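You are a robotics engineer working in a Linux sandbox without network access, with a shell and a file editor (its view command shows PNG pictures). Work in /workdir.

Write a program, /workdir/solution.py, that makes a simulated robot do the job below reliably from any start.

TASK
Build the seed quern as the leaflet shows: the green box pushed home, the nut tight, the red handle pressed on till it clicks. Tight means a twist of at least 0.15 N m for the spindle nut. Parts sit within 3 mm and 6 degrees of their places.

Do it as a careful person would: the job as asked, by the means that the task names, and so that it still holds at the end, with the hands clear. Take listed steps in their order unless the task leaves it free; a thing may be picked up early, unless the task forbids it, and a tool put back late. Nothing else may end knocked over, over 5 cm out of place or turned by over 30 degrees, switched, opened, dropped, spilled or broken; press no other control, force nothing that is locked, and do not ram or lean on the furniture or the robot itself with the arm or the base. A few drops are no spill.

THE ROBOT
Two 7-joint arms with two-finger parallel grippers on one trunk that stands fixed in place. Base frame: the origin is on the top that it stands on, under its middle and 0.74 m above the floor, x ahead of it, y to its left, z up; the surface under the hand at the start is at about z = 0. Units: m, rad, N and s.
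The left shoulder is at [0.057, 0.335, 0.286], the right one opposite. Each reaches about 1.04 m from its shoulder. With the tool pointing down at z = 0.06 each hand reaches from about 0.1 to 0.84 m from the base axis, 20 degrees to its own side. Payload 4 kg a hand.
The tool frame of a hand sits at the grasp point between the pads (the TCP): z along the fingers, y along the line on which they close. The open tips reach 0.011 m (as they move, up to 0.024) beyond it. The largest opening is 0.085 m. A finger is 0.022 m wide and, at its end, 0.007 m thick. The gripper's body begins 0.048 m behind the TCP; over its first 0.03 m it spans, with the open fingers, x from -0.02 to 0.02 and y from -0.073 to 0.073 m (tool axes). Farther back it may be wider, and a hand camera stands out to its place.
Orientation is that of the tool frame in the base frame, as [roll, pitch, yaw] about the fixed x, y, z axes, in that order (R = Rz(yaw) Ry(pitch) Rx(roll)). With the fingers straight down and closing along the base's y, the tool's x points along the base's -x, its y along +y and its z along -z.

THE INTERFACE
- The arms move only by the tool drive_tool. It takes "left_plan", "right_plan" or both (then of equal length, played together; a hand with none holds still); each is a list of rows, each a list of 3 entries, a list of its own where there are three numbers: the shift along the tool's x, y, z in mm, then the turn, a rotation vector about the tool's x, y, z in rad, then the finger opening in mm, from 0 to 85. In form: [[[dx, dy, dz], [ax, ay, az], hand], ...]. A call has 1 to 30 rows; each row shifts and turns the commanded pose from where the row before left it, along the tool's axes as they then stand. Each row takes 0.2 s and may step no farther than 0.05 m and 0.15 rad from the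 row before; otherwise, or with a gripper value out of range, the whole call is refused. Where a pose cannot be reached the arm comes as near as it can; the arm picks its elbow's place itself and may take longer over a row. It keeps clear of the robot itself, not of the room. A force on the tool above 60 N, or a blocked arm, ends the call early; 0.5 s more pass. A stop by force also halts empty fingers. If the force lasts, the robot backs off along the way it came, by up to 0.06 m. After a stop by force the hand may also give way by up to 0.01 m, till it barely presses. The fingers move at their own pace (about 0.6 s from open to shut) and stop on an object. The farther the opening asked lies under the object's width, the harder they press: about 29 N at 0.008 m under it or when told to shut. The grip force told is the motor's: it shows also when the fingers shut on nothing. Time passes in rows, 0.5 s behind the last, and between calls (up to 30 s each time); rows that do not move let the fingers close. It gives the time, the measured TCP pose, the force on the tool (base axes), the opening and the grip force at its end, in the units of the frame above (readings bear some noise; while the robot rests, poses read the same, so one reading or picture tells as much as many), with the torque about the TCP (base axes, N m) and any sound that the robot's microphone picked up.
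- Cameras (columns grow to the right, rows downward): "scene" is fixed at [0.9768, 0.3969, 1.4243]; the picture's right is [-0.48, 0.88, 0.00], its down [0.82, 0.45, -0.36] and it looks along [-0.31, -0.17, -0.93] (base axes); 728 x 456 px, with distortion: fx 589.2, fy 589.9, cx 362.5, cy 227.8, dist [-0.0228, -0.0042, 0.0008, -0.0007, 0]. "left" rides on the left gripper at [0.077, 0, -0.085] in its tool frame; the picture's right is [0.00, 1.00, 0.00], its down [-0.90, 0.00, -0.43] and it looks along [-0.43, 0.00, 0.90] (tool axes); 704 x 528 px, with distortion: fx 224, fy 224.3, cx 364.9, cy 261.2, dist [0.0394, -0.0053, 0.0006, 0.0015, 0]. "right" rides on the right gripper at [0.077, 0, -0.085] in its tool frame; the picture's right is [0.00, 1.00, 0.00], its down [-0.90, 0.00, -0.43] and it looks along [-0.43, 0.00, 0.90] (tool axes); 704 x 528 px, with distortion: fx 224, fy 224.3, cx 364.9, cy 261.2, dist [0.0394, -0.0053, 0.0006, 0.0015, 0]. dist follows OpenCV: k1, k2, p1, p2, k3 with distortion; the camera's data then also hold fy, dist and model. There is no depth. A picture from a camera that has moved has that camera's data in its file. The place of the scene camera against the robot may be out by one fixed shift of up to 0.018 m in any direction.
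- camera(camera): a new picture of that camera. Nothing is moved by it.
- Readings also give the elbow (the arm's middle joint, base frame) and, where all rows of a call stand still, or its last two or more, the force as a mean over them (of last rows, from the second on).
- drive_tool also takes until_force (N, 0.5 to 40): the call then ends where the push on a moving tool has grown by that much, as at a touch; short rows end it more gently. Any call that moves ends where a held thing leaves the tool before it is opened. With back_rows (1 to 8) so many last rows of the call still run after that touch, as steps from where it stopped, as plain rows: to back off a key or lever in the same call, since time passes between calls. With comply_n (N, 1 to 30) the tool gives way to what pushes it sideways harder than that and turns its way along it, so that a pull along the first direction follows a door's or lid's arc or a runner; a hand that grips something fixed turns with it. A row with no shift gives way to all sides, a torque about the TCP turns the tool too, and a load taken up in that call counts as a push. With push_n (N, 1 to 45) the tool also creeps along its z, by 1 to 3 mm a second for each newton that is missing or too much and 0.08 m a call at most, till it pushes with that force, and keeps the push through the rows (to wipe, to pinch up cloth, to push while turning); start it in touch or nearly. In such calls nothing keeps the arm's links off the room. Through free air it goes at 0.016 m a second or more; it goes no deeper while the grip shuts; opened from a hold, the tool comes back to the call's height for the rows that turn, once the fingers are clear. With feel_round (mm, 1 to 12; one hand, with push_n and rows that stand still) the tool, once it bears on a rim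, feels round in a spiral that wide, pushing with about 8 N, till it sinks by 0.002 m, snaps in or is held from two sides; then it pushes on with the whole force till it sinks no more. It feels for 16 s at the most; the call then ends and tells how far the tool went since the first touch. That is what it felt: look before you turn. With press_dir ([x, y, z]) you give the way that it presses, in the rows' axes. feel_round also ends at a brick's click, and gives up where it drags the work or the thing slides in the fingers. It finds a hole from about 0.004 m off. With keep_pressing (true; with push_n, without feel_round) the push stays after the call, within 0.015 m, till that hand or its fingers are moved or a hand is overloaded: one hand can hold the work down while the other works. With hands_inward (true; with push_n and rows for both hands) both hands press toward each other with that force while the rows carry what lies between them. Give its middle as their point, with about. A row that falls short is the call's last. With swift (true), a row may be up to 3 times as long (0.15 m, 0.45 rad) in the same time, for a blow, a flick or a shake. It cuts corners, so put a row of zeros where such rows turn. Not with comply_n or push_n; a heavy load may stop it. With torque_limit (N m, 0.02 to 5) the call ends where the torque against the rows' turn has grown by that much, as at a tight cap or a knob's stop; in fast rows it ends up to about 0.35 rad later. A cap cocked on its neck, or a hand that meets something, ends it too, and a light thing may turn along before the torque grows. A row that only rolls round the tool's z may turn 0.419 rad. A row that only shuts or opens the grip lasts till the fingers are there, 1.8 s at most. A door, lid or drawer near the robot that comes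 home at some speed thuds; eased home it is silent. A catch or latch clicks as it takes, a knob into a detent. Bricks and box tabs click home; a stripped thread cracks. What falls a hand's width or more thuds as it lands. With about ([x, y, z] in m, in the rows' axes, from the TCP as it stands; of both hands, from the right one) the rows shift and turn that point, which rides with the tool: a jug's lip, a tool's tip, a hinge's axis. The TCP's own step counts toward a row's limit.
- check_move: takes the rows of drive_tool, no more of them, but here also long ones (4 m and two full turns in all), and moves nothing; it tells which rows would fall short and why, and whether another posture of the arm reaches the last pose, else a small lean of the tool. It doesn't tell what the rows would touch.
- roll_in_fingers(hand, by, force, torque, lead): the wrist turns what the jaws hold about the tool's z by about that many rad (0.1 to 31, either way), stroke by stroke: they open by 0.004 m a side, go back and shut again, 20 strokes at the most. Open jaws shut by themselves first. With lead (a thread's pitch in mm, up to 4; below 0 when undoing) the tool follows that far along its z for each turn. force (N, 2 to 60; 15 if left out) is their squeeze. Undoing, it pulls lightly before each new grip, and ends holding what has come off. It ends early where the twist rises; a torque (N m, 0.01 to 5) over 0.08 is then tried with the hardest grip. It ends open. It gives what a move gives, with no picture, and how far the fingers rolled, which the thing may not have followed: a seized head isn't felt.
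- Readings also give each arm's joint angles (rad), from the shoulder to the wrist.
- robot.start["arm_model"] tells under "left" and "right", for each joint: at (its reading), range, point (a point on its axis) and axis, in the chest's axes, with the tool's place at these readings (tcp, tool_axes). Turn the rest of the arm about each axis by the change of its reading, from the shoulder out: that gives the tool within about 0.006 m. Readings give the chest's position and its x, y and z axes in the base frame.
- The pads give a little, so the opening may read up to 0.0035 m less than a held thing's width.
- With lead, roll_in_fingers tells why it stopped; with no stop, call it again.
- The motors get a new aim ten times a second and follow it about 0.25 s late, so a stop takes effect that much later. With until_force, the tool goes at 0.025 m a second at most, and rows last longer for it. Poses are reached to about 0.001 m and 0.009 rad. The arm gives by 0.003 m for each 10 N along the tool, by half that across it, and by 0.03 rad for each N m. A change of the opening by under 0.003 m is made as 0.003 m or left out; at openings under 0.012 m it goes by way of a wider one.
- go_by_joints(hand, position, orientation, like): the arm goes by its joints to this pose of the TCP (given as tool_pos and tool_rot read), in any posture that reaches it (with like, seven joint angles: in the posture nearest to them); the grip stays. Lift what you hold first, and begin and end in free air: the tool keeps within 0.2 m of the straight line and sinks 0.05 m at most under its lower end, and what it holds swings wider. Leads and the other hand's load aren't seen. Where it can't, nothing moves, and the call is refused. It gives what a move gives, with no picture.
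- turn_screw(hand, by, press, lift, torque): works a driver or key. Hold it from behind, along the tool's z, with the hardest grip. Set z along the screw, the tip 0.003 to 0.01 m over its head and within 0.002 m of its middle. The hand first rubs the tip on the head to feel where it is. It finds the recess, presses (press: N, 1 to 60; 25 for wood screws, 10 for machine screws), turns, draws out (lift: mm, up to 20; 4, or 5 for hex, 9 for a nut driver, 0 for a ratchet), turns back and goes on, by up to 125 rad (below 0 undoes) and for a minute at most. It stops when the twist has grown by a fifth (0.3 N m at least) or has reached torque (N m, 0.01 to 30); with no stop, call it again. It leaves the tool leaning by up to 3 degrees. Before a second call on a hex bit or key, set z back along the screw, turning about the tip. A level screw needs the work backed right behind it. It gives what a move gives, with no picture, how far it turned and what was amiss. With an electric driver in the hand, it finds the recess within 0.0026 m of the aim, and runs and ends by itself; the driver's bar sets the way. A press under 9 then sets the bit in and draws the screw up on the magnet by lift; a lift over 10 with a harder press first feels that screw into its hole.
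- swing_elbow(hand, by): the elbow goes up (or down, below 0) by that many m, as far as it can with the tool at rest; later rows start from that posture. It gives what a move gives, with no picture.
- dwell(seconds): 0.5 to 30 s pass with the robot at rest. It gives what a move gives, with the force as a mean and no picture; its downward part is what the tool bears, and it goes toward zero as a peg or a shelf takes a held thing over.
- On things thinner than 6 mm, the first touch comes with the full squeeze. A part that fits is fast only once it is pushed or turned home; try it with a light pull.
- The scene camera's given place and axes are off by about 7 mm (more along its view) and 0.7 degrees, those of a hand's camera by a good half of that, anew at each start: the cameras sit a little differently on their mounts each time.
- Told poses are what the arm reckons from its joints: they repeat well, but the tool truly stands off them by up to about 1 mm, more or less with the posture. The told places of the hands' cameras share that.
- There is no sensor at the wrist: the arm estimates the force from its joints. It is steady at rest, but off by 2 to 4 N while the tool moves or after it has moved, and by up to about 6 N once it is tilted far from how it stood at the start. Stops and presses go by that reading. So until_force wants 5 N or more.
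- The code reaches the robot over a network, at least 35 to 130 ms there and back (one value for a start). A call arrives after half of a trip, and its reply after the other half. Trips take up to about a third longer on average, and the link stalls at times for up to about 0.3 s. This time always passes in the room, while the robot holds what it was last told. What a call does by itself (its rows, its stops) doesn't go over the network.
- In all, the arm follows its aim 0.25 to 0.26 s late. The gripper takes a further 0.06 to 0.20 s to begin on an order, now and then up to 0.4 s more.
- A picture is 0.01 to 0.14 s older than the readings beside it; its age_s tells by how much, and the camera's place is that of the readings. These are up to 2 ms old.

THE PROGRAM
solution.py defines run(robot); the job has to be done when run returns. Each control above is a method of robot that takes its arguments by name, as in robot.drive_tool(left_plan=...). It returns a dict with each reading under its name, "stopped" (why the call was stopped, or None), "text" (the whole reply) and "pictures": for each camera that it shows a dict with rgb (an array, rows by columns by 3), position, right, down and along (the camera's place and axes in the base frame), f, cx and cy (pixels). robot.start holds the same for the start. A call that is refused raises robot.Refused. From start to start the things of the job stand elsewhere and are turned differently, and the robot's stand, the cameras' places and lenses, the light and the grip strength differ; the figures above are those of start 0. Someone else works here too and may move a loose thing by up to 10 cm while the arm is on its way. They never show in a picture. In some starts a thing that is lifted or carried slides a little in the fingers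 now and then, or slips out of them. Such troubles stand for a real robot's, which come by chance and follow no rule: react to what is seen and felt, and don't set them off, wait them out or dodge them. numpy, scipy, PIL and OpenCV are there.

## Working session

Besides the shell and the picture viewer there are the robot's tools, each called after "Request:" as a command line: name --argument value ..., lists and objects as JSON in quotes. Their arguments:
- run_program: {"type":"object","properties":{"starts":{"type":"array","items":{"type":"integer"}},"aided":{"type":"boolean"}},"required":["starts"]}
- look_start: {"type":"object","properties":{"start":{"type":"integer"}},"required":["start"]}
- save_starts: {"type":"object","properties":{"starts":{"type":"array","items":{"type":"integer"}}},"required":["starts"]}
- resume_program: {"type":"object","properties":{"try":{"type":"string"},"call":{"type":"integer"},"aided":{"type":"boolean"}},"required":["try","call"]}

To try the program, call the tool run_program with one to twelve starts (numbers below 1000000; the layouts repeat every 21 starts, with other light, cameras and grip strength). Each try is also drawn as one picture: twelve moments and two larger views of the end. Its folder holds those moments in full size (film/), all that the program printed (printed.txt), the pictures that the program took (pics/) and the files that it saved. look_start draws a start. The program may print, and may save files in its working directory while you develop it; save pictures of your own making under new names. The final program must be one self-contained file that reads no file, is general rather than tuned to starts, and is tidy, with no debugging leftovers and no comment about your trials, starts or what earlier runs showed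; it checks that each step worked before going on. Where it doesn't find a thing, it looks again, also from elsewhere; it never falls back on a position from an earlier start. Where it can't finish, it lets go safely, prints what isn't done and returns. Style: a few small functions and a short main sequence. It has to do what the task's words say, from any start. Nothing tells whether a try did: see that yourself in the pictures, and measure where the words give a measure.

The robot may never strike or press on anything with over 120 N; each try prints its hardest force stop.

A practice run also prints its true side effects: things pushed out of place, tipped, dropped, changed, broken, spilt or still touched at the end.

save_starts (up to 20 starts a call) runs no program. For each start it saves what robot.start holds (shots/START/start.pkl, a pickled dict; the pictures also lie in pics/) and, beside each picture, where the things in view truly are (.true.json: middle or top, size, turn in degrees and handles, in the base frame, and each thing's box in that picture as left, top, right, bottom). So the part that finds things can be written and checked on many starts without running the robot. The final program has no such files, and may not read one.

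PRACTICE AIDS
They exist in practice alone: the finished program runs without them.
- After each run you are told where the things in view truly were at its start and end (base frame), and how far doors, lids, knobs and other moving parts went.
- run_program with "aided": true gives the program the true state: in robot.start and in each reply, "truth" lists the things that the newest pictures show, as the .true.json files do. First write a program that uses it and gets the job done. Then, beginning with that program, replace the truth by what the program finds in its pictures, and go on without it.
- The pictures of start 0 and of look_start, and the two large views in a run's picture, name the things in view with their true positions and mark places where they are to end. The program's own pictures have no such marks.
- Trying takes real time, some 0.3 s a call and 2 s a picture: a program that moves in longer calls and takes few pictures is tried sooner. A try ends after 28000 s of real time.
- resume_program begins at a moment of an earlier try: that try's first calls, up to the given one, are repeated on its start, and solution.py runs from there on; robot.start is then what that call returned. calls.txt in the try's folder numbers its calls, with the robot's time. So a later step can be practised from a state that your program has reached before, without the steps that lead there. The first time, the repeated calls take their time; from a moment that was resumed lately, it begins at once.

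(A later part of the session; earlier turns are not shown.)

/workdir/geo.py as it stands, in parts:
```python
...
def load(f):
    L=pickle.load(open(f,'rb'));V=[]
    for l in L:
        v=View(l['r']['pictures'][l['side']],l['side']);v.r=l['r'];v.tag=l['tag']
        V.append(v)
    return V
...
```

```bash
cd /workdir
for s in 10 12 19 20; do echo == $s; grep -E "TROUBLE|park|neighbour" runs/031_start$s/log.txt | cut -c1-150 | head -14; done; echo == 14; grep -E "TROUBLE|park|spotted|grasp |take " runs/031_start14/log.txt | tail -n +18 | cut -c1-130 | head -32; echo == 17; sed -n '/DROP nut/,$p' runs/031_start17/log.txt | grep -E "TROUBLE|spotted|examined|rolled" | cut -c1-150 | head -24
```

```text
== 10
314/149 neighbour <hopper [678.7, 195.7, 9.9] yaw 4.9 tilt 0.0> 0.72 [3.5,1.9,-3.9]
382/183 neighbour <runner [566.2, 332.4, 10.3] yaw 18.8 tilt 0.0> 0.76 [1.3,1.6,-2.3]
417/203 neighbour <hopper [682.2, 197.6, 5.9] yaw 3.0 tilt 0.0> 0.72 [-2.0,-2.6,2.6]
466/230 TROUBLE DROP nut at [47.0, -129.0, 107.0]
572/276 TROUBLE DROP nut at [40.0, -126.0, 107.0]
878/355 TROUBLE DROP hopper at [182.0, -140.0, 58.0]
971/399 TROUBLE DROP hopper at [149.0, -114.0, 98.0]
1052/433 neighbour <handle [693.7, 79.0, 18.3] yaw -96.6 tilt 90.6> 0.03 [0.9,7.6,0.7]
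1332/563 TROUBLE the handle is not to be found
== 12
284/138 park handle <handle [653.0, 101.6, 18.0] yaw -110.0 tilt 90.0>
372/187 TROUBLE DROP box at [6.0, -172.0, 101.0]
690/317 TROUBLE the box is not to be found
== 19
154/58 neighbour <handle [652.2, -75.3, 17.1] yaw -146.0 tilt 91.0> 0.55 [-1.3,4.9,-1.5]
314/156 TROUBLE DROP box at [6.0, -172.0, 61.0]
581/269 neighbour <handle [651.1, -70.7, 14.7] yaw 57.3 tilt 89.5> 0.02 [-4.7,-6.3,-0.7]
864/374 TROUBLE the box is not to be found
== 20
124/37 neighbour <pillar [534.7, -268.0, 21.3] yaw 177.4 tilt 90.3> 0.5 [-1.7,-4.7,-1.9]
364/182 TROUBLE DROP box at [107.0, -55.0, 137.0]
548/263 TROUBLE DROP bed stone at [35.0, 42.0, 205.0]
675/328 TROUBLE DROP runner at [208.0, -30.0, 38.0]
811/397 TROUBLE DROP nut at [0.0, 1.0, 164.0]
1145/490 park handle <handle [492.1, -188.1, 18.0] yaw 20.1 tilt 90.0>
1189/512 TROUBLE DROP handle at [-93.0, 6.0, 178.0]
1400/591 TROUBLE the handle is not where it was
1519/632 TROUBLE the handle is not where it was
1741/729 TROUBLE the handle is not to be found
== 14
178/74 grasp right <tool [547.0, -172.0, 72.0] yaw -158 lean 0> width 22 opening 46 cost 4.0
185/78 grasp right <tool [547.0, -172.0, 72.0] yaw -161 lean 0> width 22 opening 46 cost 4.0
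188/80 take right 0.7 [-0.0,0.0,0.1]
205/94 grasp right <tool [657.0, -248.0, 72.0] yaw -174 lean 0> width 22 opening 46 cost 4.6
212/98 grasp right <tool [657.0, -248.0, 72.0] yaw -175 lean 0> width 22 opening 46 cost 4.6
215/100 take right 0.65 [0.0,0.0,0.0]
251/121 grasp right <tool [492.0, -293.0, 64.0] yaw -178 lean 0> width 14 opening 38 cost 4.3
262/126 grasp right <tool [492.0, -293.0, 63.0] yaw -179 lean 0> width 14 opening 38 cost 4.3
265/128 take right 0.79 [-0.3,-0.1,0.2]
276/133 TROUBLE the deck slipped out of the fingers
342/163 spotted 0.57 <deck [440.0, -382.6, 8.0] yaw 163.4 tilt 0.0>
388/174 TROUBLE a pillar has been knocked out of its place
463/209 spotted 0.47 <pillar [329.4, -52.0, 19.1] yaw 76.8 tilt 89.1>
482/213 spotted 0.33 <pillar [237.3, 77.9, 42.2] yaw -77.8 tilt 92.7>
493/218 spotted 0.28 <pillar [236.4, 75.4, 40.6] yaw 89.5 tilt 82.0>
499/222 grasp left <tool [338.0, -31.0, 36.0] yaw 67 lean 0> width 22 opening 46 cost 2.7
507/226 grasp left <tool [339.0, -30.0, 36.0] yaw 68 lean 0> width 22 opening 46 cost 2.7
509/228 take left 0.55 [-0.3,0.3,-0.0]
557/255 grasp NONE <pillar [240.0, 75.4, 42.1] yaw 88.6 tilt 81.3>
588/260 TROUBLE the pillar is not where it was
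653/289 spotted 0.27 <pillar [244.8, 74.7, 45.0] yaw -84.8 tilt 94.0>
673/293 grasp left <tool [258.0, 110.0, 53.0] yaw -176 lean 32> width 72 opening 85 cost 46.3
697/297 grasp left <tool [257.0, 110.0, 56.0] yaw -176 lean 24> width 72 opening 85 cost 43.0
707/299 take left 0.24 [0.6,0.8,0.2]
711/302 TROUBLE the fingers missed the pillar
760/325 grasp left <tool [257.0, 111.0, 56.0] yaw -175 lean 24> width 72 opening 85 cost 42.2
793/330 TROUBLE the pillar is not where it was
861/360 spotted 0.39 <pillar [244.7, 71.5, 33.6] yaw 94.3 tilt 87.3>
881/364 grasp NONE <pillar [246.3, 72.3, 34.7] yaw -71.5 tilt 91.9>
906/368 grasp NONE <pillar [244.8, 71.5, 32.9] yaw -63.6 tilt 91.0>
906/368 grasp NONE <pillar [244.8, 71.5, 32.9] yaw -63.6 tilt 91.0>
937/372 grasp NONE <pillar [247.6, 72.3, 32.1] yaw 14.4 tilt 90.0>
== 17
777/388 TROUBLE DROP nut at [64.0, 69.0, 147.0]
841/418 spotted 0.77 <nut [653.1, -39.3, 7.9] yaw 6.2 tilt 0.0>
853/422 examined [0.62,0.66] <nut [652.9, -39.5, 8.7] yaw 6.9 tilt 0.0> moved [-0.2,-0.3,0.8]
859/426 examined [0.67,0.63] <nut [652.7, -39.6, 8.4] yaw 5.3 tilt 0.0> moved [-0.4,-0.5,0.7]
869/433 TROUBLE DROP nut at [57.0, 140.0, 99.0]
928/462 spotted 0.74 <nut [652.0, -39.1, 7.7] yaw 6.7 tilt 5.0>
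942/466 examined [0.63,0.66] <nut [652.1, -41.3, 8.7] yaw 7.1 tilt 0.0> moved [-0.1,-1.7,1.0]
955/471 examined [0.65,0.69] <nut [651.7, -39.6, 9.4] yaw -3.0 tilt 0.0> moved [-0.6,-0.4,1.9]
986/486 rolled [0.1,-0.3,-5.7] None 3.054 45.2
1014/488 rolled [-0.4,0.2,0.8] None 6.109 44.8
1041/490 rolled [0.3,0.5,1.4] None 6.109 44.5
1069/492 rolled [0.1,-0.8,-0.9] None 6.109 44.8
1097/494 rolled [0.8,-0.5,0.2] None 6.109 44.8
1125/496 rolled [0.2,-0.9,0.2] None 6.109 44.5
1152/498 rolled [-0.7,-0.6,0.2] None 6.109 44.8
1180/500 rolled [-0.9,-0.9,0.9] None 6.109 44.5
1208/502 rolled [0.4,-0.2,0.7] None 6.109 44.8
1235/504 rolled [1.1,-0.9,0.7] None 6.109 45.2
1263/506 rolled [-1.1,0.1,1.4] None 6.109 44.5
1291/508 rolled [-0.5,0.4,-0.5] None 6.109 44.8
1318/510 rolled [-0.8,0.1,0.4] None 6.109 44.8
1326/513 TROUBLE the nut does not get tight
1382/540 examined [0.6,0.68] <nut [513.6, 19.9, 146.2] yaw 94.4 tilt 0.0> moved [0.3,5.2,-3.3]
1402/545 rolled [0.0,-0.5,0.7] None 3.054 44.5
```

```bash
cd /workdir && python3 - <<'E'
import pickle,numpy as np
for s,name in ((10,'turning handle'),(14,'pillar'),(20,'turning handle')):
    P=pickle.load(open(f'runs/031_start{s}/views.pkl','rb'));last=None
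    print('==',s)
    if s==10: print(str(P['truth'][3][1])[:300])
    for c,t in P['truth']:
        t=t if isinstance(t,list) else sum(t.values(),[])
        ps=sorted({tuple(np.round(np.array(x['middle'])*1000).astype(int).tolist()) for x in t if x['name']==name})
        if name=='pillar': ps=[p for p in ps if p[2]!=56]
        if ps and (last is None or len(ps)!=len(last) or np.abs(np.array(ps)-last).max()>6) and (s!=14 or c>130): print(c,ps,end='; ');last=np.array(ps)
    print()
E
```

```text
== 10
[{'name': 'quern base', 'centre': [0.492, -0.019, 0.026], 'size': [0.19, 0.17, 0.034], 'yaw': 89.0, 'tilt': 0, 'foot_top_z': [0.009, 0.043]}, {'name': 'pillar', 'centre': [0.526, -0.374, 0.045], 'size': [0.022, 0.022, 0.072], 'yaw': -13.0, 'tilt': 0, 'foot_top_z': [0.009, 0.081]}, {'name': 'pillar',Traceback (most recent call last):
  File "<stdin>", line 8, in <module>
KeyError: 'middle'
```

```bash
cd /workdir && ls && wc -l src/*.py
```

```text
ba.py
build.py
collect.py
dry.py
dryall.sh
ed.py
final_v020.py
final_v028.py
geo.py
he0.pkl
he1.pkl
he2.pkl
keep_solution.py
lay.py
main.py
mem.py
mktest.py
mkworld.py
off.py
off_old.py
pics
ref.pkl
runs
scene.py
sheet.py
shots
shp.py
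solution.py
src
src_v016
src_v018
src_v020
src_v026
src_v028
start0
stress.py
strip.py
t1.py
t10.py
t11.py
t12.py
t13.py
t14.py
t15.py
t16.py
t17.py
t18.py
t19.py
t2.py
t20.py
t20old.py
t21.py
t22.py
t23.py
t24.py
t25.py
t3.py
t4.py
t5.py
t6.py
t7.py
t8.py
t9.py
t_nut.py
v
world.pkl
xlib.py
   84 src/00_head.py
  139 src/10_shapes.py
   81 src/15_things.py
  176 src/20_view.py
  239 src/30_find.py
  148 src/50_arm.py
  320 src/60_bench.py
  348 src/70_grasp.py
  314 src/80_job.py
   53 src/90_dev.py
 1902 total
```

```bash
cd /workdir && cat src/00_head.py src/10_shapes.py src/15_things.py
```

```text
"""Builds the seed quern. Lengths are in mm, poses are 4x4 matrices, angles are in degrees."""
import contextlib
import functools
import itertools

import cv2
import numpy as np
from scipy.ndimage import distance_transform_edt, maximum_filter
from scipy.spatial import KDTree
from scipy.spatial.transform import Rotation

inv = np.linalg.inv
norm = np.linalg.norm
UP = np.array([0.0, 0.0, 1.0])


class Trouble(Exception):
    """A step did not work out."""


# ---------------------------------------------------------------- poses

def pose(p=(0, 0, 0), turn=(0, 0, 0)):
    """Pose from a place and a rotation vector."""
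    T = np.eye(4)
    T[:3, :3] = Rotation.from_rotvec(np.array(turn, float), degrees=True).as_matrix()
    T[:3, 3] = p
    return T


def shift(x=0, y=0, z=0):
    return pose((x, y, z))


def spin(angle):
    return pose(turn=(0, 0, angle))


def carry(T, points):
    return np.asarray(points, float) @ T[:3, :3].T + T[:3, 3]


def turn_of(T):
    return Rotation.from_matrix(T[:3, :3]).as_rotvec(degrees=True)


def wrap(angle):
    return (angle + 180) % 360 - 180


def bearing(v):
    return np.degrees(np.arctan2(v[1], v[0]))


def angle_between(a, b):
    return np.degrees(np.arctan2(norm(np.cross(a, b)), np.dot(a, b)))


def unit(v):
    return np.asarray(v) / max(norm(v), 1e-9)


def swing(a, b):
    """The shortest rotation vector that takes direction a to direction b."""
    return unit(np.cross(a, b)) * angle_between(a, b)


def turned_about(point, turn):
    return pose(point, turn) @ pose(-np.asarray(point))


FINGERS_DOWN = pose(turn=(0, 180, 0))


def tool_at(p, yaw, lean=(0, 0, 0)):
    """Tool pose with the fingers down; at yaw 0 the camera looks ahead."""
    return pose(p, lean) @ spin(yaw) @ FINGERS_DOWN


def split_tool(T):
    """The place, yaw and lean that tool_at makes T from."""
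    lean = swing(-UP, T[:3, 2])
    return T[:3, 3].copy(), bearing((pose(turn=-lean) @ T @ FINGERS_DOWN)[:3, 0]), lean



# ---------------------------------------------------------------- shapes

def line(a, b):
    """Points along a straight edge, each followed by the edge's direction."""
    length = norm(b - a)
    count = int(np.clip(length / 2.5, 2, 40))
    t = (np.arange(count)[:, None] + 0.5) / count
    return np.hstack([a + t * (b - a), np.tile((b - a) / length, (count, 1))])


def circle(r, z, x=0, y=0):
    a = np.linspace(0, 2 * np.pi, int(np.clip(3 * r, 20, 100)), endpoint=False)
    c, s = np.cos(a), np.sin(a)
    return np.c_[x + r * c, y + r * s, z + 0 * a, -s, c, 0 * a]


def carry_edges(T, edges):
    return np.hstack([carry(T, edges[:, :3]), edges[:, 3:] @ T[:3, :3].T])


class Block:
    def __init__(self, x, y, z, at=np.eye(4)):
        spans = np.array([x, y, z], float)
        self.back, self.half = inv(at @ pose(spans.mean(1))), np.ptp(spans, axis=1) / 2
        corners = itertools.combinations(np.array(list(itertools.product(*spans))), 2)
        self.wire = carry_edges(at, np.vstack([line(a, b) for a, b in corners if np.count_nonzero(a - b) == 1]))

    def distance(self, points):
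        x, y, z = (np.abs(carry(self.back, points)) - self.half).T
        outside = np.sqrt(np.maximum(x, 0) ** 2 + np.maximum(y, 0) ** 2 + np.maximum(z, 0) ** 2)
        return outside + np.minimum(np.maximum(np.maximum(x, y), z), 0)

    def edges(self, eye):
        return self.wire


class Tray(Block):
    """A block that is hollow and open at the top."""

    def __init__(self, x, y, z, wall):
        super().__init__(x, y, z)
        self.hollow = Block(np.add(x, (wall, -wall)), np.add(y, (wall, -wall)), (z[0] + wall, z[1] + 50))
        mouth = Block(np.add(x, (wall, -wall)), np.add(y, (wall, -wall)), z).wire
        self.wire = np.vstack([self.wire, mouth[mouth[:, 2] == z[1]]])

    def distance(self, points):
        return np.maximum(super().distance(points), -self.hollow.distance(points))


class Lathe:
    """A turned body, given by its profile of (radius, height) corners."""
    CELL = 0.2

    def __init__(self, *profile, at=np.eye(4)):
        self.profile, self.at, self.back = np.array(profile, float), at, inv(at)
        self.wire = carry_edges(at, np.vstack([circle(r, z) for r, z in profile if r > 0]))
        self.origin = np.array([0, self.profile[:, 1].min() - 30])
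        cells = np.int32(np.round((self.profile - self.origin) / self.CELL))
        solid = cv2.fillPoly(np.zeros(cells.max(0)[::-1] + 150, np.uint8), [cells], 1)
        self.field = (distance_transform_edt(1 - solid) - distance_transform_edt(solid) + solid) * self.CELL

    def distance(self, points):
        x, y, z = carry(self.back, points).T
        cell = np.array([z - self.origin[1], np.hypot(x, y)]) / self.CELL
        near = np.clip(cell, 0, np.array(self.field.shape)[:, None] - 1)
        return self.field[tuple(np.int32(near + 0.5))] + np.hypot(*(cell - near)) * self.CELL

    def edges(self, eye):
        """The rims, and the flanks as they are seen from the eye."""
        x, y, z = carry(self.back, eye)
        found = [self.wire]
        for (r0, z0), (r1, z1) in zip(self.profile, self.profile[1:]):
            if z1 > z0 + 3:
                cosine = (r0 + (r1 - r0) * (z - z0) / (z1 - z0)) / max(np.hypot(x, y), 1e-6)
                for side in (-1, 1) if abs(cosine) < 1 else ():
                    T = self.at @ spin(bearing((x, y)) + side * np.degrees(np.arccos(cosine)))
                    found.append(line(*carry(T, [(r0, 0, z0), (r1, 0, z1)])))
        return np.vstack(found)


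class Shape:
    """Blocks and turned bodies, with further edges (holes, grooves) marked on them."""

    def __init__(self, *pieces, marks=()):
        self.pieces, self.marks = pieces, list(marks)
        self.wire = np.vstack([piece.wire for piece in pieces])[:, :3]
        self.middle = (self.wire.min(0) + self.wire.max(0)) / 2
        self.radius = norm(self.wire - self.middle, axis=1).max()

    def skin(self):
        """Points all over the surface."""
        spans = [np.linspace(a, b, int((b - a) / 2.5) + 2) for a, b in zip(self.wire.min(0), self.wire.max(0))]
        points = np.stack(np.meshgrid(*spans), -1).reshape(-1, 3)
        return points[np.abs(self.distance(points) + 1) < 1.3]

    def distance(self, points):
        return np.min([piece.distance(points) for piece in self.pieces], axis=0)

    def edges(self, eye):
        return np.vstack([piece.edges(eye) for piece in self.pieces] + self.marks)


class Body:
    """A shape that stands somewhere."""

    def __init__(self, shape, T, name=""):
        self.shape, self.T, self.name = shape, T, name

    def at(self, T):
        return Body(self.shape, T, self.name)

    @property
    def middle(self):
        return carry(self.T, self.shape.middle)

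    @property
    def wire(self):
        return carry(self.T, self.shape.wire)

    def distance(self, points, far=30):
        """Signed distances of the points; those beyond far are not told exactly."""
        local = carry(inv(self.T), points)
        found = np.sqrt(((local - self.shape.middle) ** 2) @ np.ones(3)) - self.shape.radius
        near = found < far
        if near.any():
            found[near] = self.shape.distance(local[near])
        return found


def clearance(movers, others, far=30):
    """The smallest gap between two groups of bodies, up to far."""
    gap = far
    for a, b in itertools.product(movers, others):
        if norm(a.middle - b.middle) < a.shape.radius + b.shape.radius + gap:
            gap = min(gap, a.distance(b.wire, gap).min(), b.distance(a.wire, gap).min())
    return gap


# ---------------------------------------------------------------- the things of the job

BOARD_TOP = 9
CORNERS = [(75, 60), (-75, 60), (-75, -60), (75, -60)]
PIN = shift(45, 0, 20)
END_FOR_END = shift(z=68) @ pose(turn=(180, 0, 0))
THREAD_PITCH = 1.25

SHAPES = {
    "board": Shape(Block((-420, 420), (-170, 170), (0, BOARD_TOP)), Block((-349, -129), (-142, -110), (9, 22)),
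                   Block((83, 89), (-127, -121), (9, 23)), marks=[circle(6.7, 22, x, -126) for x in range(-329, -148, 60)]),
    "leaflet": Shape(Block((-212, 212), (0, 308), (-3, 0))),
    "base": Shape(Block((-95, 95), (-85, 85), (0, 22)), Block((-37, 37), (76, 83), (22, 32)),
                  Block((-37, -29.8), (-75, 76), (22, 28)), Block((29.8, 37), (-75, 76), (22, 28)),
                  marks=[circle(6.5, 22, x, y) for x, y in CORNERS]),
    "pillar": Shape(Lathe((0, 0), (4, 0), (6, 2), (6, 11), (11, 11), (11, 61), (6, 61), (6, 70), (4, 72), (0, 72))),
    "deck": Shape(Block((-95, 95), (-80, 80), (0, 12)), Lathe((69.4, 12), (69.4, 21), (73.7, 21), (73.7, 12)),
                  Lathe((0, 12), (7, 12), (7, 60.5), (3.8, 63), (3.8, 76), (0, 76)),
                  marks=[circle(6.7, 12, x, y) for x, y in CORNERS] + [circle(4.8, 12, 0, y) for y in (-62.5, 62.5)]),
    "box": Shape(Tray((-29, 29), (-75, 75), (0, 34), 4),
                 Lathe((0, 0), (3, 0), (3, 11), (8, 11), (8, 16), (0, 16), at=pose((0, -75, 19), (90, 0, 0)))),
    "bed stone": Shape(Lathe((7.4, 0), (55, 0), (55, 18), (13, 18), (13, 51.4), (11.4, 53), (7.4, 53))),
    "runner": Shape(Lathe((13.5, 0), (55, 0), (55, 18), (53, 20), (24, 20), (24, 31.5), (22.5, 33), (13.5, 33)),
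                    Lathe((0, 0), (3, 0), (3, 15.5), (0, 15.5), at=PIN)),
    "nut": Shape(Lathe((4.1, 0), (15, 0), (15, 12), (14, 13), (4.1, 13))),
    "hopper": Shape(Lathe((25, 0), (28.7, 0), (28.7, 25.5), (34, 44), (31, 44), (25, 25.5))),
    "handle": Shape(Lathe((0, 0), (9, 0), (9, 64), (5.3, 68), (0, 68)), marks=[circle(9, 17), circle(4, 0)]),
}
RUNWAY = Shape(Block((-45, 50), (-270, -85), (0, 150)))  # where the box passes on its way into the base
OVER_BASE = Shape(Block((-95, 95), (-85, 85), (24, 90)))
FENCE = Shape(Block((520, 530), (-300, 300), (0, 170)))  # keeps the hands off the counter beyond the board's left end
TABLE = Body(Shape(Block((-1500, 1500), (-1500, 1500), (-50, 0))), np.eye(4), "table")

# Ways to take each part, the best first: the point between the pads, the width there, how far the fingertips
# go past that point, and the part's axis along which the fingers close (None: across its z axis).
GRIPS = {
    "pillar": [((0, 0, 50), 22, 12, None)],
    "lying pillar": [((0, 0, z), 22, 8, None) for z in (23, 49, 36)] + [((0, 0, 36), 72, 7, 2)],
    "deck": [((0, 0, 45), 14, 15, None)],
    "box": [((x, y, 24), width, 10, 0) for y in (-58, 0) for x, width in ((0, 58), (27, 4), (-27, 4))],
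    "bed stone": [((0, 0, 40), 26, 12, None)],
    "runner": [((0, 0, 27), 48, 4.5, None)],
    "nut": [((0, 0, 7), 30, 4, None)],
    "hopper": [((0, 0, 43), 68, 13, None)],
    "handle": [((0, 0, 58), 18, 10, None)],
    "lying handle": [((0, 0, z), 18, 6, None) for z in (24, 14, 32, 44, 54)] + [((0, 0, 34), 68, 6, 2)],
}


class Part(Body):
    """A part of the quern. Its state is lost, loose, held or built; tried lists the tool poses of earlier grasps."""

    def __init__(self, name):
        super().__init__(SHAPES[name], None, name)
        self.state, self.tried = "lost", []


def lying(part):
    return part.name in ("pillar", "handle") and bool(abs(part.T[2, 2]) < 0.7)


def fingertip(opening):
    """How far the fingertips reach beyond the TCP."""
    return np.sqrt(57.5 ** 2 - (opening / 2 - 5.5) ** 2) - 33


@functools.lru_cache(None)
def gripper(opening):
    """Pads, links, palm, wrist and camera in the tool frame."""
    pad, tip = opening / 2, fingertip(opening)
    knuckle, heel, root, crank = np.array([(pad + 8, tip - 44), (pad + 26, tip - 51), (13, -78), (61, -63 - 0.28 * opening)])
    pieces = []
    for side in (spin(0), spin(180)):
        pieces += [Block((-11, 11), (pad, pad + thick), (tip - back, tip - front), side)
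                   for thick, front, back in ((7.5, 0, 4), (12, 4, 12), (14, 12, 40))]
        pieces += [Block((-half, half), (-6, norm(b - a) + 6), (-6, 6), side @ pose((0, *a), (bearing(b - a), 0, 0)))
                   for a, b, half in ((knuckle, root, 20), (knuckle, heel, 9), (heel, crank, 9))]
    return Shape(*pieces, Block((-20, 20), (-38, 38), (-78, -48)), Block((-48, 48), (-48, 48), (-250, -78)),
                 Block((48, 100), (-24, 24), (-125, -72)))
```

```bash
cd /workdir && cat src/20_view.py src/30_find.py
```

```text
# ---------------------------------------------------------------- pictures

RAY_STEPS = np.r_[np.geomspace(0.7, 20, 14), np.arange(25, 200, 6)]
FINE = 100  # images are kept as small whole numbers, in steps of one part in this many


def camera_pose(picture):
    T = pose(np.array(picture["position"]) * 1000)
    T[:3, :3] = Rotation.from_matrix(np.array([picture[k] for k in ("right", "down", "along")]).T).as_matrix()
    return T


class View:
    """A picture from a hand's camera."""

    def __init__(self, picture, arm):
        self.arm, self.tool = arm, arm.tool.copy()
        self.focal, self.centre = np.array([picture["f"], picture["fy"]]), np.array([picture["cx"], picture["cy"]])
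        self.lens = picture["dist"]
        self.rgb = cv2.GaussianBlur(picture["rgb"].astype(np.int16) * FINE, (0, 0), 0.6)
        self.free = np.zeros(self.rgb.shape[:2], np.uint8)
        self.free[4:-4, 4:-4] = 1
        self.hide(gripper(round(arm.gap)).pieces[:-2], self.tool)

    @property
    def camera(self):
        return self.tool @ self.arm.mount

    @property
    def eye(self):
        return self.camera[:3, 3]

    def project(self, points):
        local = carry(inv(self.camera), points)
        depth = np.maximum(local[..., 2], 1)
        x, y = local[..., 0] / depth, local[..., 1] / depth
        k1, k2, p1, p2, k3 = self.lens
        r2 = np.minimum(x * x + y * y, 6)
        gain = 1 + r2 * (k1 + r2 * (k2 + r2 * k3)) + 2 * (p1 * y + p2 * x)
        return np.stack([x * gain + p2 * r2, y * gain + p1 * r2], -1) * self.focal + self.centre

    def hide(self, pieces, T):
        """Rules out the pixels that these pieces cover."""
        for piece in pieces:
            hull = cv2.convexHull(np.int32(self.project(carry(T, piece.wire[:, :3])).round()))
            cv2.fillConvexPoly(self.free, hull, 0)
            cv2.polylines(self.free, [hull], True, 0, 5)

    def grain(self):
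        """How clear an edge each pixel lies on, times the cosine and sine of twice its normal's angle."""
        dx, dy = (cv2.Scharr(vivid(self.rgb), -1, *order) / 32 for order in ((1, 0), (0, 1)))
        doubled = np.dstack([(dx * dx - dy * dy).sum(2), 2 * (dx * dy).sum(2)])
        doubled = cv2.GaussianBlur(doubled, (0, 0), 0.7)
        size = norm(doubled, axis=2, keepdims=True) + 1e-6
        return np.int16(np.round(FINE * doubled / size * np.sqrt(size) / (np.sqrt(size) + 4)))

    def sees(self, points):
        return sample(self.free, self.project(points)) > 0

    def outline(self, group, others=()):
        """The edge points of a group of bodies that are in sight, with their directions."""
        edges = np.vstack([carry_edges(body.T, body.shape.edges(carry(inv(body.T), self.eye))) for body in group])
        edges = edges[self.sees(edges[:, :3])]
        for blocker in (*group, *others):
            rays = self.eye - edges[:, :3]
            rays /= norm(rays, axis=1)[:, None]
            near = norm(np.cross(blocker.middle - self.eye, rays), axis=1) < blocker.shape.radius
            along = edges[near, None, :3] + rays[near, None] * RAY_STEPS[:, None]
            near[near] = (blocker.distance(along.reshape(-1, 3), 0).reshape(along.shape[:2]) < -0.3).any(1)
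            edges = edges[~near]
        return edges

    def trace(self, edges):
        """Pixels and unit normals of edge points."""
        pixels = self.project(edges[:, :3])
        ahead = self.project(edges[:, :3] + 0.3 * edges[:, 3:]) - pixels
        return pixels, ahead[:, ::-1] * (-1, 1) / (norm(ahead, axis=1)[:, None] + 1e-9)

    def agreement(self, pixels, normals):
        """For each edge point: 1 on a clear edge of its direction, 0 on none, -1 on one across it."""
        x, y = normals.T
        return (sample(self.grain, pixels) * np.c_[x * x - y * y, 2 * x * y]).sum(-1) / FINE

    def search(self, pixels, normals, reach):
        """How far along its normal the picture's edge lies from each point, and that edge's weight."""
        steps = np.arange(-reach - 1, reach + 1.01, 0.25)
        across = pixels[:, None] + normals[:, None] * steps[:, None]
        beside = (normals[:, ::-1] * (1, -1))[:, None]
        colours = vivid(sum(sample(self.rgb, across + k * beside, cv2.INTER_CUBIC) for k in (-1, 0, 1)) / 3)
        slope = norm(colours[:, 4:] - colours[:, :-4], axis=2)
        before, here, after, steps = slope[:, :-2], slope[:, 1:-1], slope[:, 2:], steps[3:-3]
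        merit = ((here >= before) & (here > after)) * np.minimum(here, 25) * np.exp(-(steps / reach) ** 2 * 1.4)
        best = np.arange(len(pixels)), merit.argmax(1)
        a, b, c = before[best], here[best], after[best]
        offset = steps[best[1]] + 0.125 * (a - c) / np.minimum(a - 2 * b + c, -1e-6)
        found = merit[best] > 0
        return offset * found, found * np.clip((b - 2) / 15, 0, 1)


def vivid(rgb):
    """Stronger colours, which tell wood from wood."""
    rgb = np.float32(rgb) / FINE
    return 2 * rgb - rgb.mean(-1, keepdims=True)


def sample(image, pixels, how=cv2.INTER_LINEAR):
    shape = pixels.shape[:-1] + image.shape[2:]
    if not pixels.size:
        return np.zeros(shape, np.float32)
    grid = np.float32(pixels).reshape(len(pixels), -1, 2)
    return np.float32(cv2.remap(image, grid, None, how)).reshape(shape)


# ---------------------------------------------------------------- fitting shapes to pictures

def align(group, views, others, slack, reaches=(4, 3, 2, 1.5, 1.5), axes=np.eye(3), tune=None):
    """The motion that lays the edges of a rigid group of bodies on those in the views.

    slack tells how far the group may be off in three shifts and three turns along the axes.
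    With tune, an arm, the place of that arm's camera is corrected as well.
    """
    slack = np.r_[slack, (5, 5, 5, 1, 1, 1) if tune else ()] + 1e-6
    motion, gone = np.eye(4), np.zeros(len(slack))
    for stage, reach in enumerate(reaches):
        if stage in (0, len(reaches) - 2):
            moved = [body.at(motion @ body.T) for body in group]
            outlines = [carry_edges(inv(motion), view.outline(moved, others)) for view in views]
        pivot = carry(motion, group[0].middle)
        rows, offsets, weights = [], [], []
        for view, outline in zip(views, outlines):
            edges = carry_edges(motion, outline)
            points, (pixels, normals) = edges[:, :3], view.trace(edges)
            pull = np.array([((view.project(points + 0.01 * e) - pixels) * normals).sum(1) / 0.01 for e in np.eye(3)]).T
            row = [pull @ axes, np.radians(np.cross(points - pivot, pull)) @ axes]
            if tune:
                own = view.camera[:3, :3]
                row += [-pull @ own, -np.radians(np.cross(points - view.eye, pull)) @ own]
            offset, weight = view.search(pixels, normals, reach)
            rows.append(np.hstack(row)), offsets.append(offset), weights.append(weight)
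        rows, offsets, weights = map(np.concatenate, (rows, offsets, weights))
        step = np.zeros(len(slack))
        for spread in np.array([1, 0.5, 0.35, 0.25, 0.25]) * reach:
            trust = weights / (1 + ((offsets - rows @ step) / spread) ** 2)
            step = np.linalg.solve(rows.T * trust @ rows + np.diag(slack ** -2), rows.T * trust @ offsets - gone / slack ** 2)
        gone += step
        motion = pose(axes @ step[:3]) @ turned_about(pivot, axes @ step[3:6]) @ motion
        if tune:
            tune.mount = tune.mount @ pose(step[6:9], step[9:])
    return motion


def refine(body, *given, **options):
    return body.at(align([body], *given, **options) @ body.T)


def marks(group, views, others):
    """For each edge point of the group that is in sight, how well its view bears it out."""
    return np.concatenate([np.zeros(0)] + [view.agreement(*view.trace(view.outline(group, others))) for view in views])


def support(group, views, others):
    """How well the views bear out the group's edges: near 0 if it is not there."""
    found = marks(group, views, others)
    return found.sum() / (len(found) + 20)


def sketch(view, bodies, others=(), size=400, pad=14):  # DEV
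    uv = view.project(view.outline(bodies, others)[:, :3]); al = np.vstack([view.project(b.wire) for b in bodies])  # DEV
    lo = np.clip(al.min(0) - pad, 0, [680, 500]).astype(int); hi = np.clip(al.max(0) + pad, lo + 20, [704, 528]).astype(int)  # DEV
    s = size / max(hi - lo); im = np.clip(view.rgb / FINE * (.75 + .25 * view.free[..., None]), 0, 255).astype(np.uint8)  # DEV
    im = cv2.resize(im[lo[1]:hi[1], lo[0]:hi[0], ::-1], None, fx=s, fy=s, interpolation=cv2.INTER_CUBIC)  # DEV
    for u in (uv - lo + .5) * s - .5: cv2.circle(im, tuple(np.int32(u * 16)), 14, (0, 255, 0), -1, cv2.LINE_AA, 4)  # DEV
    return im  # DEV


# ---------------------------------------------------------------- finding things

# Hue, saturation and brightness (logarithmic, against the grey board), each with its spread.
PAINTS = {
    "board": ((0, 999), (0.0, 0.035), (-0.05, 0.18)),
    "steel": ((55, 60), (0.05, 0.035), (0.25, 0.3)),
    "paper": ((0, 999), (0.02, 0.05), (0.7, 0.2)),
    "shade": ((0, 999), (0.02, 0.06), (-0.9, 0.4)),
    "brown": ((38, 6), (0.38, 0.12), (-0.3, 0.35)),
    "beige": ((54.5, 3), (0.38, 0.1), (0.15, 0.35)),
    "table": ((60.5, 2), (0.52, 0.05), (0.25, 0.2)),
    "green": ((125, 12), (0.18, 0.06), (-0.15, 0.5)),
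    "brass": ((72, 4.5), (1.0, 0.4), (-0.6, 0.55)),
    "red": ((5, 7), (0.8, 0.25), (-0.3, 0.45)),
}
PAINT_OF = {"board": "board", "leaflet": "paper", "base": "brown", "deck": "brown", "box": "green", "runner": "beige",
            "bed stone": "steel", "hopper": "brass", "handle": "red", "pillar": "beige", "nut": "steel"}
WOOD = np.float32([0.256, 0.453])
CELL = 4
LEVELS = np.arange(5, 190, 8)
GRID = np.stack(np.meshgrid(np.arange(60, 920, CELL), np.arange(-620, 660, CELL), indexing="ij"), -1)


def grid_at(height):
    return np.dstack([GRID, np.full(GRID.shape[:2], height)])


def cells(points):
    """The cells of the grid over which the points lie."""
    return tuple(np.clip(np.int32((points[:, :2] - GRID[0, 0]) / CELL + 0.5), 0, np.subtract(GRID.shape[:2], 1)).T)


def paint_numbers(view):
    """For each pixel the number of the paint that it shows."""
    logs, ground = np.log(np.float32(view.rgb) / FINE + 4), grid_at(BOARD_TOP)[::2, ::2]
    seen = sample(logs, view.project(ground))[view.sees(ground)]
    seen = seen[(np.ptp(seen, axis=1) < 0.25) & (seen[:, 1] > np.log(50)) & (seen[:, 1] < np.log(150))]
    grey = np.median(seen, axis=0) if len(seen) > 100 else np.log([100, 100, 100])
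    r, g, b = np.moveaxis(logs - np.float32(grey), 2, 0)
    tint = np.dstack([r - g, g - b])
    wood = np.float32((norm(tint - WOOD, axis=2) < 0.14) & (r + g + b > 0.1))
    wood = cv2.erode(wood, np.ones((13, 13)))[::4, ::4]
    sheen = cv2.GaussianBlur((tint[::4, ::4] - WOOD) * wood[..., None], (0, 0), 8)
    sheen /= cv2.GaussianBlur(wood, (0, 0), 8)[..., None] + 0.04
    tint -= cv2.resize(sheen, r.shape[::-1]) * np.minimum(norm(tint, axis=2, keepdims=True) / norm(WOOD), 1)
    colour = bearing(np.moveaxis(tint, 2, 0)), norm(tint, axis=2), (r + g + b) / 3
    numbers, least = np.full(r.shape, 255, np.uint8), 16
    for number, paint in enumerate(PAINTS.values()):
        misfit = sum(((value - mean) / spread) ** 2 for value, (mean, spread) in zip(colour, paint))
        numbers[misfit < least], least = number, np.minimum(misfit, least)
    return numbers


def paint_votes(views):
    """For each paint, level and cell of the grid, the percentage of the views that see that paint there."""
    votes = np.zeros((len(PAINTS), len(LEVELS), *GRID.shape[:2]), np.uint8)
    painted = [paint_numbers(view) for view in views]
    for level, height in enumerate(LEVELS):
        points, counts, total = grid_at(height), np.zeros(votes[:, level].shape, np.float32), 0.3
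        for view, numbers in zip(views, painted):
            pixels = view.project(points)
            weight = sample(view.free, pixels) * np.float32(np.minimum(400 / norm(points - view.eye, axis=2), 1.5) ** 2)
            counts += weight * (sample(numbers, pixels, cv2.INTER_NEAREST) == np.arange(len(PAINTS))[:, None, None])
            total += weight
        votes[:, level] = np.round(100 * counts / total)
    return dict(zip(PAINTS, votes))


def attitudes(name):
    """The ways in which a thing may rest, with its middle over the origin."""
    shape = SHAPES[name]
    if name == "leaflet":
        return [shift(z=BOARD_TOP) @ spin(a) @ pose(turn=(59, 0, 0)) for a in range(20, 161, 3)]
    if name == "board":
        return [spin(a) for a in range(0, 360, 3)]
    upright = [spin(a) for a in range(0, {"base": 360, "box": 360, "deck": 180}.get(name, 1), 6)]
    lying = [spin(a) @ pose(turn=(0, 90, 0)) for a in range(0, {"handle": 360, "pillar": 180}.get(name, 0), 15)]
    centred = [T @ pose(-shape.middle) for T in upright + lying]
    return [shift(z=BOARD_TOP - carry(T, shape.wire)[:, 2].min()) @ T for T in centred]


def relief(known):
    """For each cell of the grid, how high the known things reach."""
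    heights = np.zeros(GRID.shape[:2], np.float32)
    for thing in known:
        points = carry(thing.T, thing.shape.skin)
        np.maximum.at(heights, cells(points), points[:, 2])
    return heights


def no_room_for(name, known, lifts):
    """For each number of levels that the thing may lie above the board, the cells where it cannot be."""
    barred = np.zeros((lifts, *GRID.shape[:2]), bool)
    holding = cv2.dilate(relief(known), np.ones((2 * int(SHAPES[name].radius / CELL) + 1,) * 2))
    for thing, lift in itertools.product(known, range(lifts)):
        if thing.name == "board":
            x, y, _ = np.moveaxis(carry(inv(thing.T), grid_at(0)), 2, 0)
            barred[lift] |= (np.abs(x + 30) > 520) | (np.abs(y - 40) > 260) | (y < 170) & (name == "leaflet")
            barred[lift] |= holding < LEVELS[lift] - 5
        else:
            barred[lift] |= thing.distance(grid_at(LEVELS[lift] + 12).reshape(-1, 3), 3).reshape(holding.shape) < 3
    return barred


def guesses(name, votes, barred):
    """Poses at which the thing's paint fills its shape and not its surroundings, the best first."""
    shape, paint, found = SHAPES[name], votes[PAINT_OF[name]], []
    for T in attitudes(name):
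        wire = carry(T, shape.wire)
        span = int(np.abs(wire[:, :2]).max() / CELL) + 5
        levels = np.flatnonzero((LEVELS > wire[:, 2].min() - 2) & (LEVELS < wire[:, 2].max() + 2))
        levels = levels[:1 if name == "board" else 9]
        steps = np.arange(-span, span + 1) * CELL
        points = np.stack(np.meshgrid(LEVELS[levels], steps, steps, indexing="ij"), -1)[..., [1, 2, 0]]
        depth = Body(shape, T).distance(points.reshape(-1, 3)).reshape(points.shape[:3])
        inside, around = depth < 1.5, (depth > 5) & (depth < 16)
        kernels = np.float32(inside / inside.sum() - 0.7 * around / around.sum()) / 100
        scores = np.zeros(barred.shape, np.float32)
        for lift in np.flatnonzero(~barred.all((1, 2))):
            for layer, kernel in zip(paint[levels[0] + lift:], kernels):
                scores[lift] += cv2.filter2D(layer, cv2.CV_32F, kernel, borderType=cv2.BORDER_CONSTANT) * ~barred[lift]
        for lift, i, j in np.argwhere((scores == maximum_filter(scores, (3, 5, 5))) & (scores > 0.06)):
            found.append((scores[lift, i, j], shift(*GRID[i, j], LEVELS[lift] - LEVELS[0]) @ T))
    return [T for _, T in sorted(found, key=lambda guess: -guess[0])]


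def nearest_views(views, point, count):
    seeing = [view for view in views if view.sees(point[None])[0]]
    return sorted(seeing, key=lambda view: norm(view.eye - point))[:count]


def nudge(body, views):
    """The best of the small shifts of the body, judged by its edges, and its support."""
    shifts = np.array(list(itertools.product((-5, -2.5, 0, 2.5, 5), (-5, -2.5, 0, 2.5, 5), (0,))))
    merits, count = np.zeros(len(shifts)), 20
    for view in views:
        edges = view.outline([body])
        merits += view.agreement(view.project(edges[:, :3] + shifts[:, None]), view.trace(edges)[1]).sum(1)
        count += len(edges)
    return merits.max() / count, body.at(pose(shifts[merits.argmax()]) @ body.T)


def rests(body, heights):
    """The body as it is, set down on or beside what lies under it, and tipped the way in which it sinks lowest."""
    def set_down(tilt, ground=heights):
        T = turned_about(body.middle, tilt) @ body.T
        points = carry(T, body.shape.skin[::3])
        return body.at(shift(z=(ground[cells(points)] - points[:, 2]).max()) @ T)

    level = set_down((0, 0, 0))
    options = [level, set_down((0, 0, 0), cv2.erode(heights, np.ones((5, 5))))]
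    for tilts in ((5, 10, 15), (24, 34)):
        tipped = min((set_down(tilt * spin(way)[:3, 0]) for tilt in tilts for way in range(0, 360, 20)),
                     key=lambda tipped: tipped.middle[2])
        options += [tipped] * bool(tipped.middle[2] < level.middle[2] - 0.5)
    found = [body]
    for option in options:
        if abs(option.middle[2] - body.middle[2]) < 25 and all(np.abs(option.wire - old.wire).max() > 2 for old in found):
            found.append(option)
    return found


def settle(body, views, others, reaches=(5, 3.5, 2.5, 1.5, 1.5)):
    """Fits a loose thing; one that stands nearly upright is taken to stand upright."""
    body = refine(body, views, others, (9, 9, 3, 4, 4, 9), reaches)
    if angle_between(body.T[:3, 2], UP) < 5:
        upright = turned_about(body.middle, swing(body.T[:3, 2], UP)) @ body.T
        body = refine(body.at(upright), views, others, (9, 9, 1, 0, 0, 9), (2, 1.5))
    return body


def by_its_pin(runner, views, others):
    """The runner, turned to where its pin shows."""
    stone, pin = (Shape(piece) for piece in runner.shape.pieces)
    turned = [runner.T @ spin(angle) for angle in np.arange(0, 360, 1.5)]
    merits = [support([Body(pin, T)], views, [Body(stone, T), *others]) for T in turned]
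    log("pin", round(max(merits), 2), np.argmax(merits) * 1.5, round(np.sort(merits)[-12], 2))  # DEV
    if max(merits) < 0.15:
        return runner
    T = turned[int(np.argmax(merits))]
    seen = refine(Body(pin, T), views, [Body(stone, T), *others], (1, 1, 0, 0, 0, 0), (2, 1.5, 1.5))
    return runner.at(T @ spin(bearing(carry(inv(T), seen.middle))))


def bore_shows(handle, views, others):
    """How clearly the views show the dark bore in the handle's lower end; below 0 if they show a plain end."""
    face, evidence = Body(Shape(Lathe((0, 0), (6.3, 0), (0, 0.2))), handle.T), 0
    cores = circle(1.2, 0)[:, :3] + np.array(list(itertools.product((-1.5, 0, 1.5), (-1.5, 0, 1.5), (0,))))[:, None]
    for view in views:
        eye = carry(inv(handle.T), view.eye)
        if -eye[2] > 0.4 * norm(eye) and len(view.outline([face], others)) == len(face.wire):
            core, rim = (sample(view.rgb, view.project(points))[..., 0] for points in (carry(handle.T, cores), face.wire))
            evidence += min(200 / norm(eye), 1) ** 2 * (0.7 - core.mean(1).min() / np.median(rim))
    return evidence


def by_its_bore(handle, views, others):
    """The handle, turned end for end if the views show its bore at the other end."""
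    twins = handle, handle.at(handle.T @ END_FOR_END)
    shows = [bore_shows(twin, views, others) for twin in twins]
    log("bore", np.round(shows, 2))  # DEV
    return settle(twins[1], views, others, (3, 2, 1.5)) if shows[1] > shows[0] + 0.05 else handle


def by_its_ends(body, views, others):
    """The body or its twin turned half round, whichever the edges that tell them apart bear out."""
    twins, merits = (body, settle(body.at(body.T @ spin(180)), views, others, (3, 2, 1.5))), [0, 0]
    for (number, twin), view in itertools.product(enumerate(twins), views):
        outline, turned = view.outline([twin], others), twin.T @ spin(180)
        shared = KDTree(carry(turned, twin.shape.edges(carry(inv(turned), view.eye))[:, :3]))
        merits[number] += view.agreement(*view.trace(outline[shared.query(outline[:, :3])[0] > 2])).sum()
    log("way round", body.name, np.round(merits))  # DEV
    return twins[int(np.argmax(merits))]


def right_way_round(body, views, others):
    judge = {"runner": by_its_pin, "handle": by_its_bore, "box": by_its_ends, "base": by_its_ends}.get(body.name)
    return judge(body, views, others) if judge else body


def spot(name, views, votes, known, lifts=1, hints=()):
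    """Poses that the thing may have, each with its support, the best first; hints are further poses to try."""
    tries = {"pillar": 75, "nut": 40}.get(name, 16) * (1 + (lifts > 1))
    heights = relief([thing for thing in known if lifts > 1 or thing.name == "board"])
    rough = [Body(SHAPES[name], T, name) for T in guesses(name, votes, no_room_for(name, known, lifts))[:tries]]
    if name not in ("board", "leaflet", "base"):
        rough = [body for guess in rough for body in rests(guess, heights)]
    rough += [Body(SHAPES[name], T, name) for T in hints]
    rough = [nudge(body, nearest_views(views, body.middle, 5)) for body in rough]
    found, others = [], [thing for thing in known if thing.name != "board"]
    reaches = (16, 12, 8, 5, 3, 2) if name in ("board", "leaflet") else (5, 3.5, 2.5, 1.5, 1.5)
    for _, body in sorted(rough, key=lambda guess: -guess[0])[:max(8, tries // 3)]:
        near = nearest_views(views, body.middle, 6)
        if near:
            body = settle(body, near, others, reaches)
            found.append((support([body], near, others), body))
    return sorted(found, key=lambda guess: -guess[0])
```

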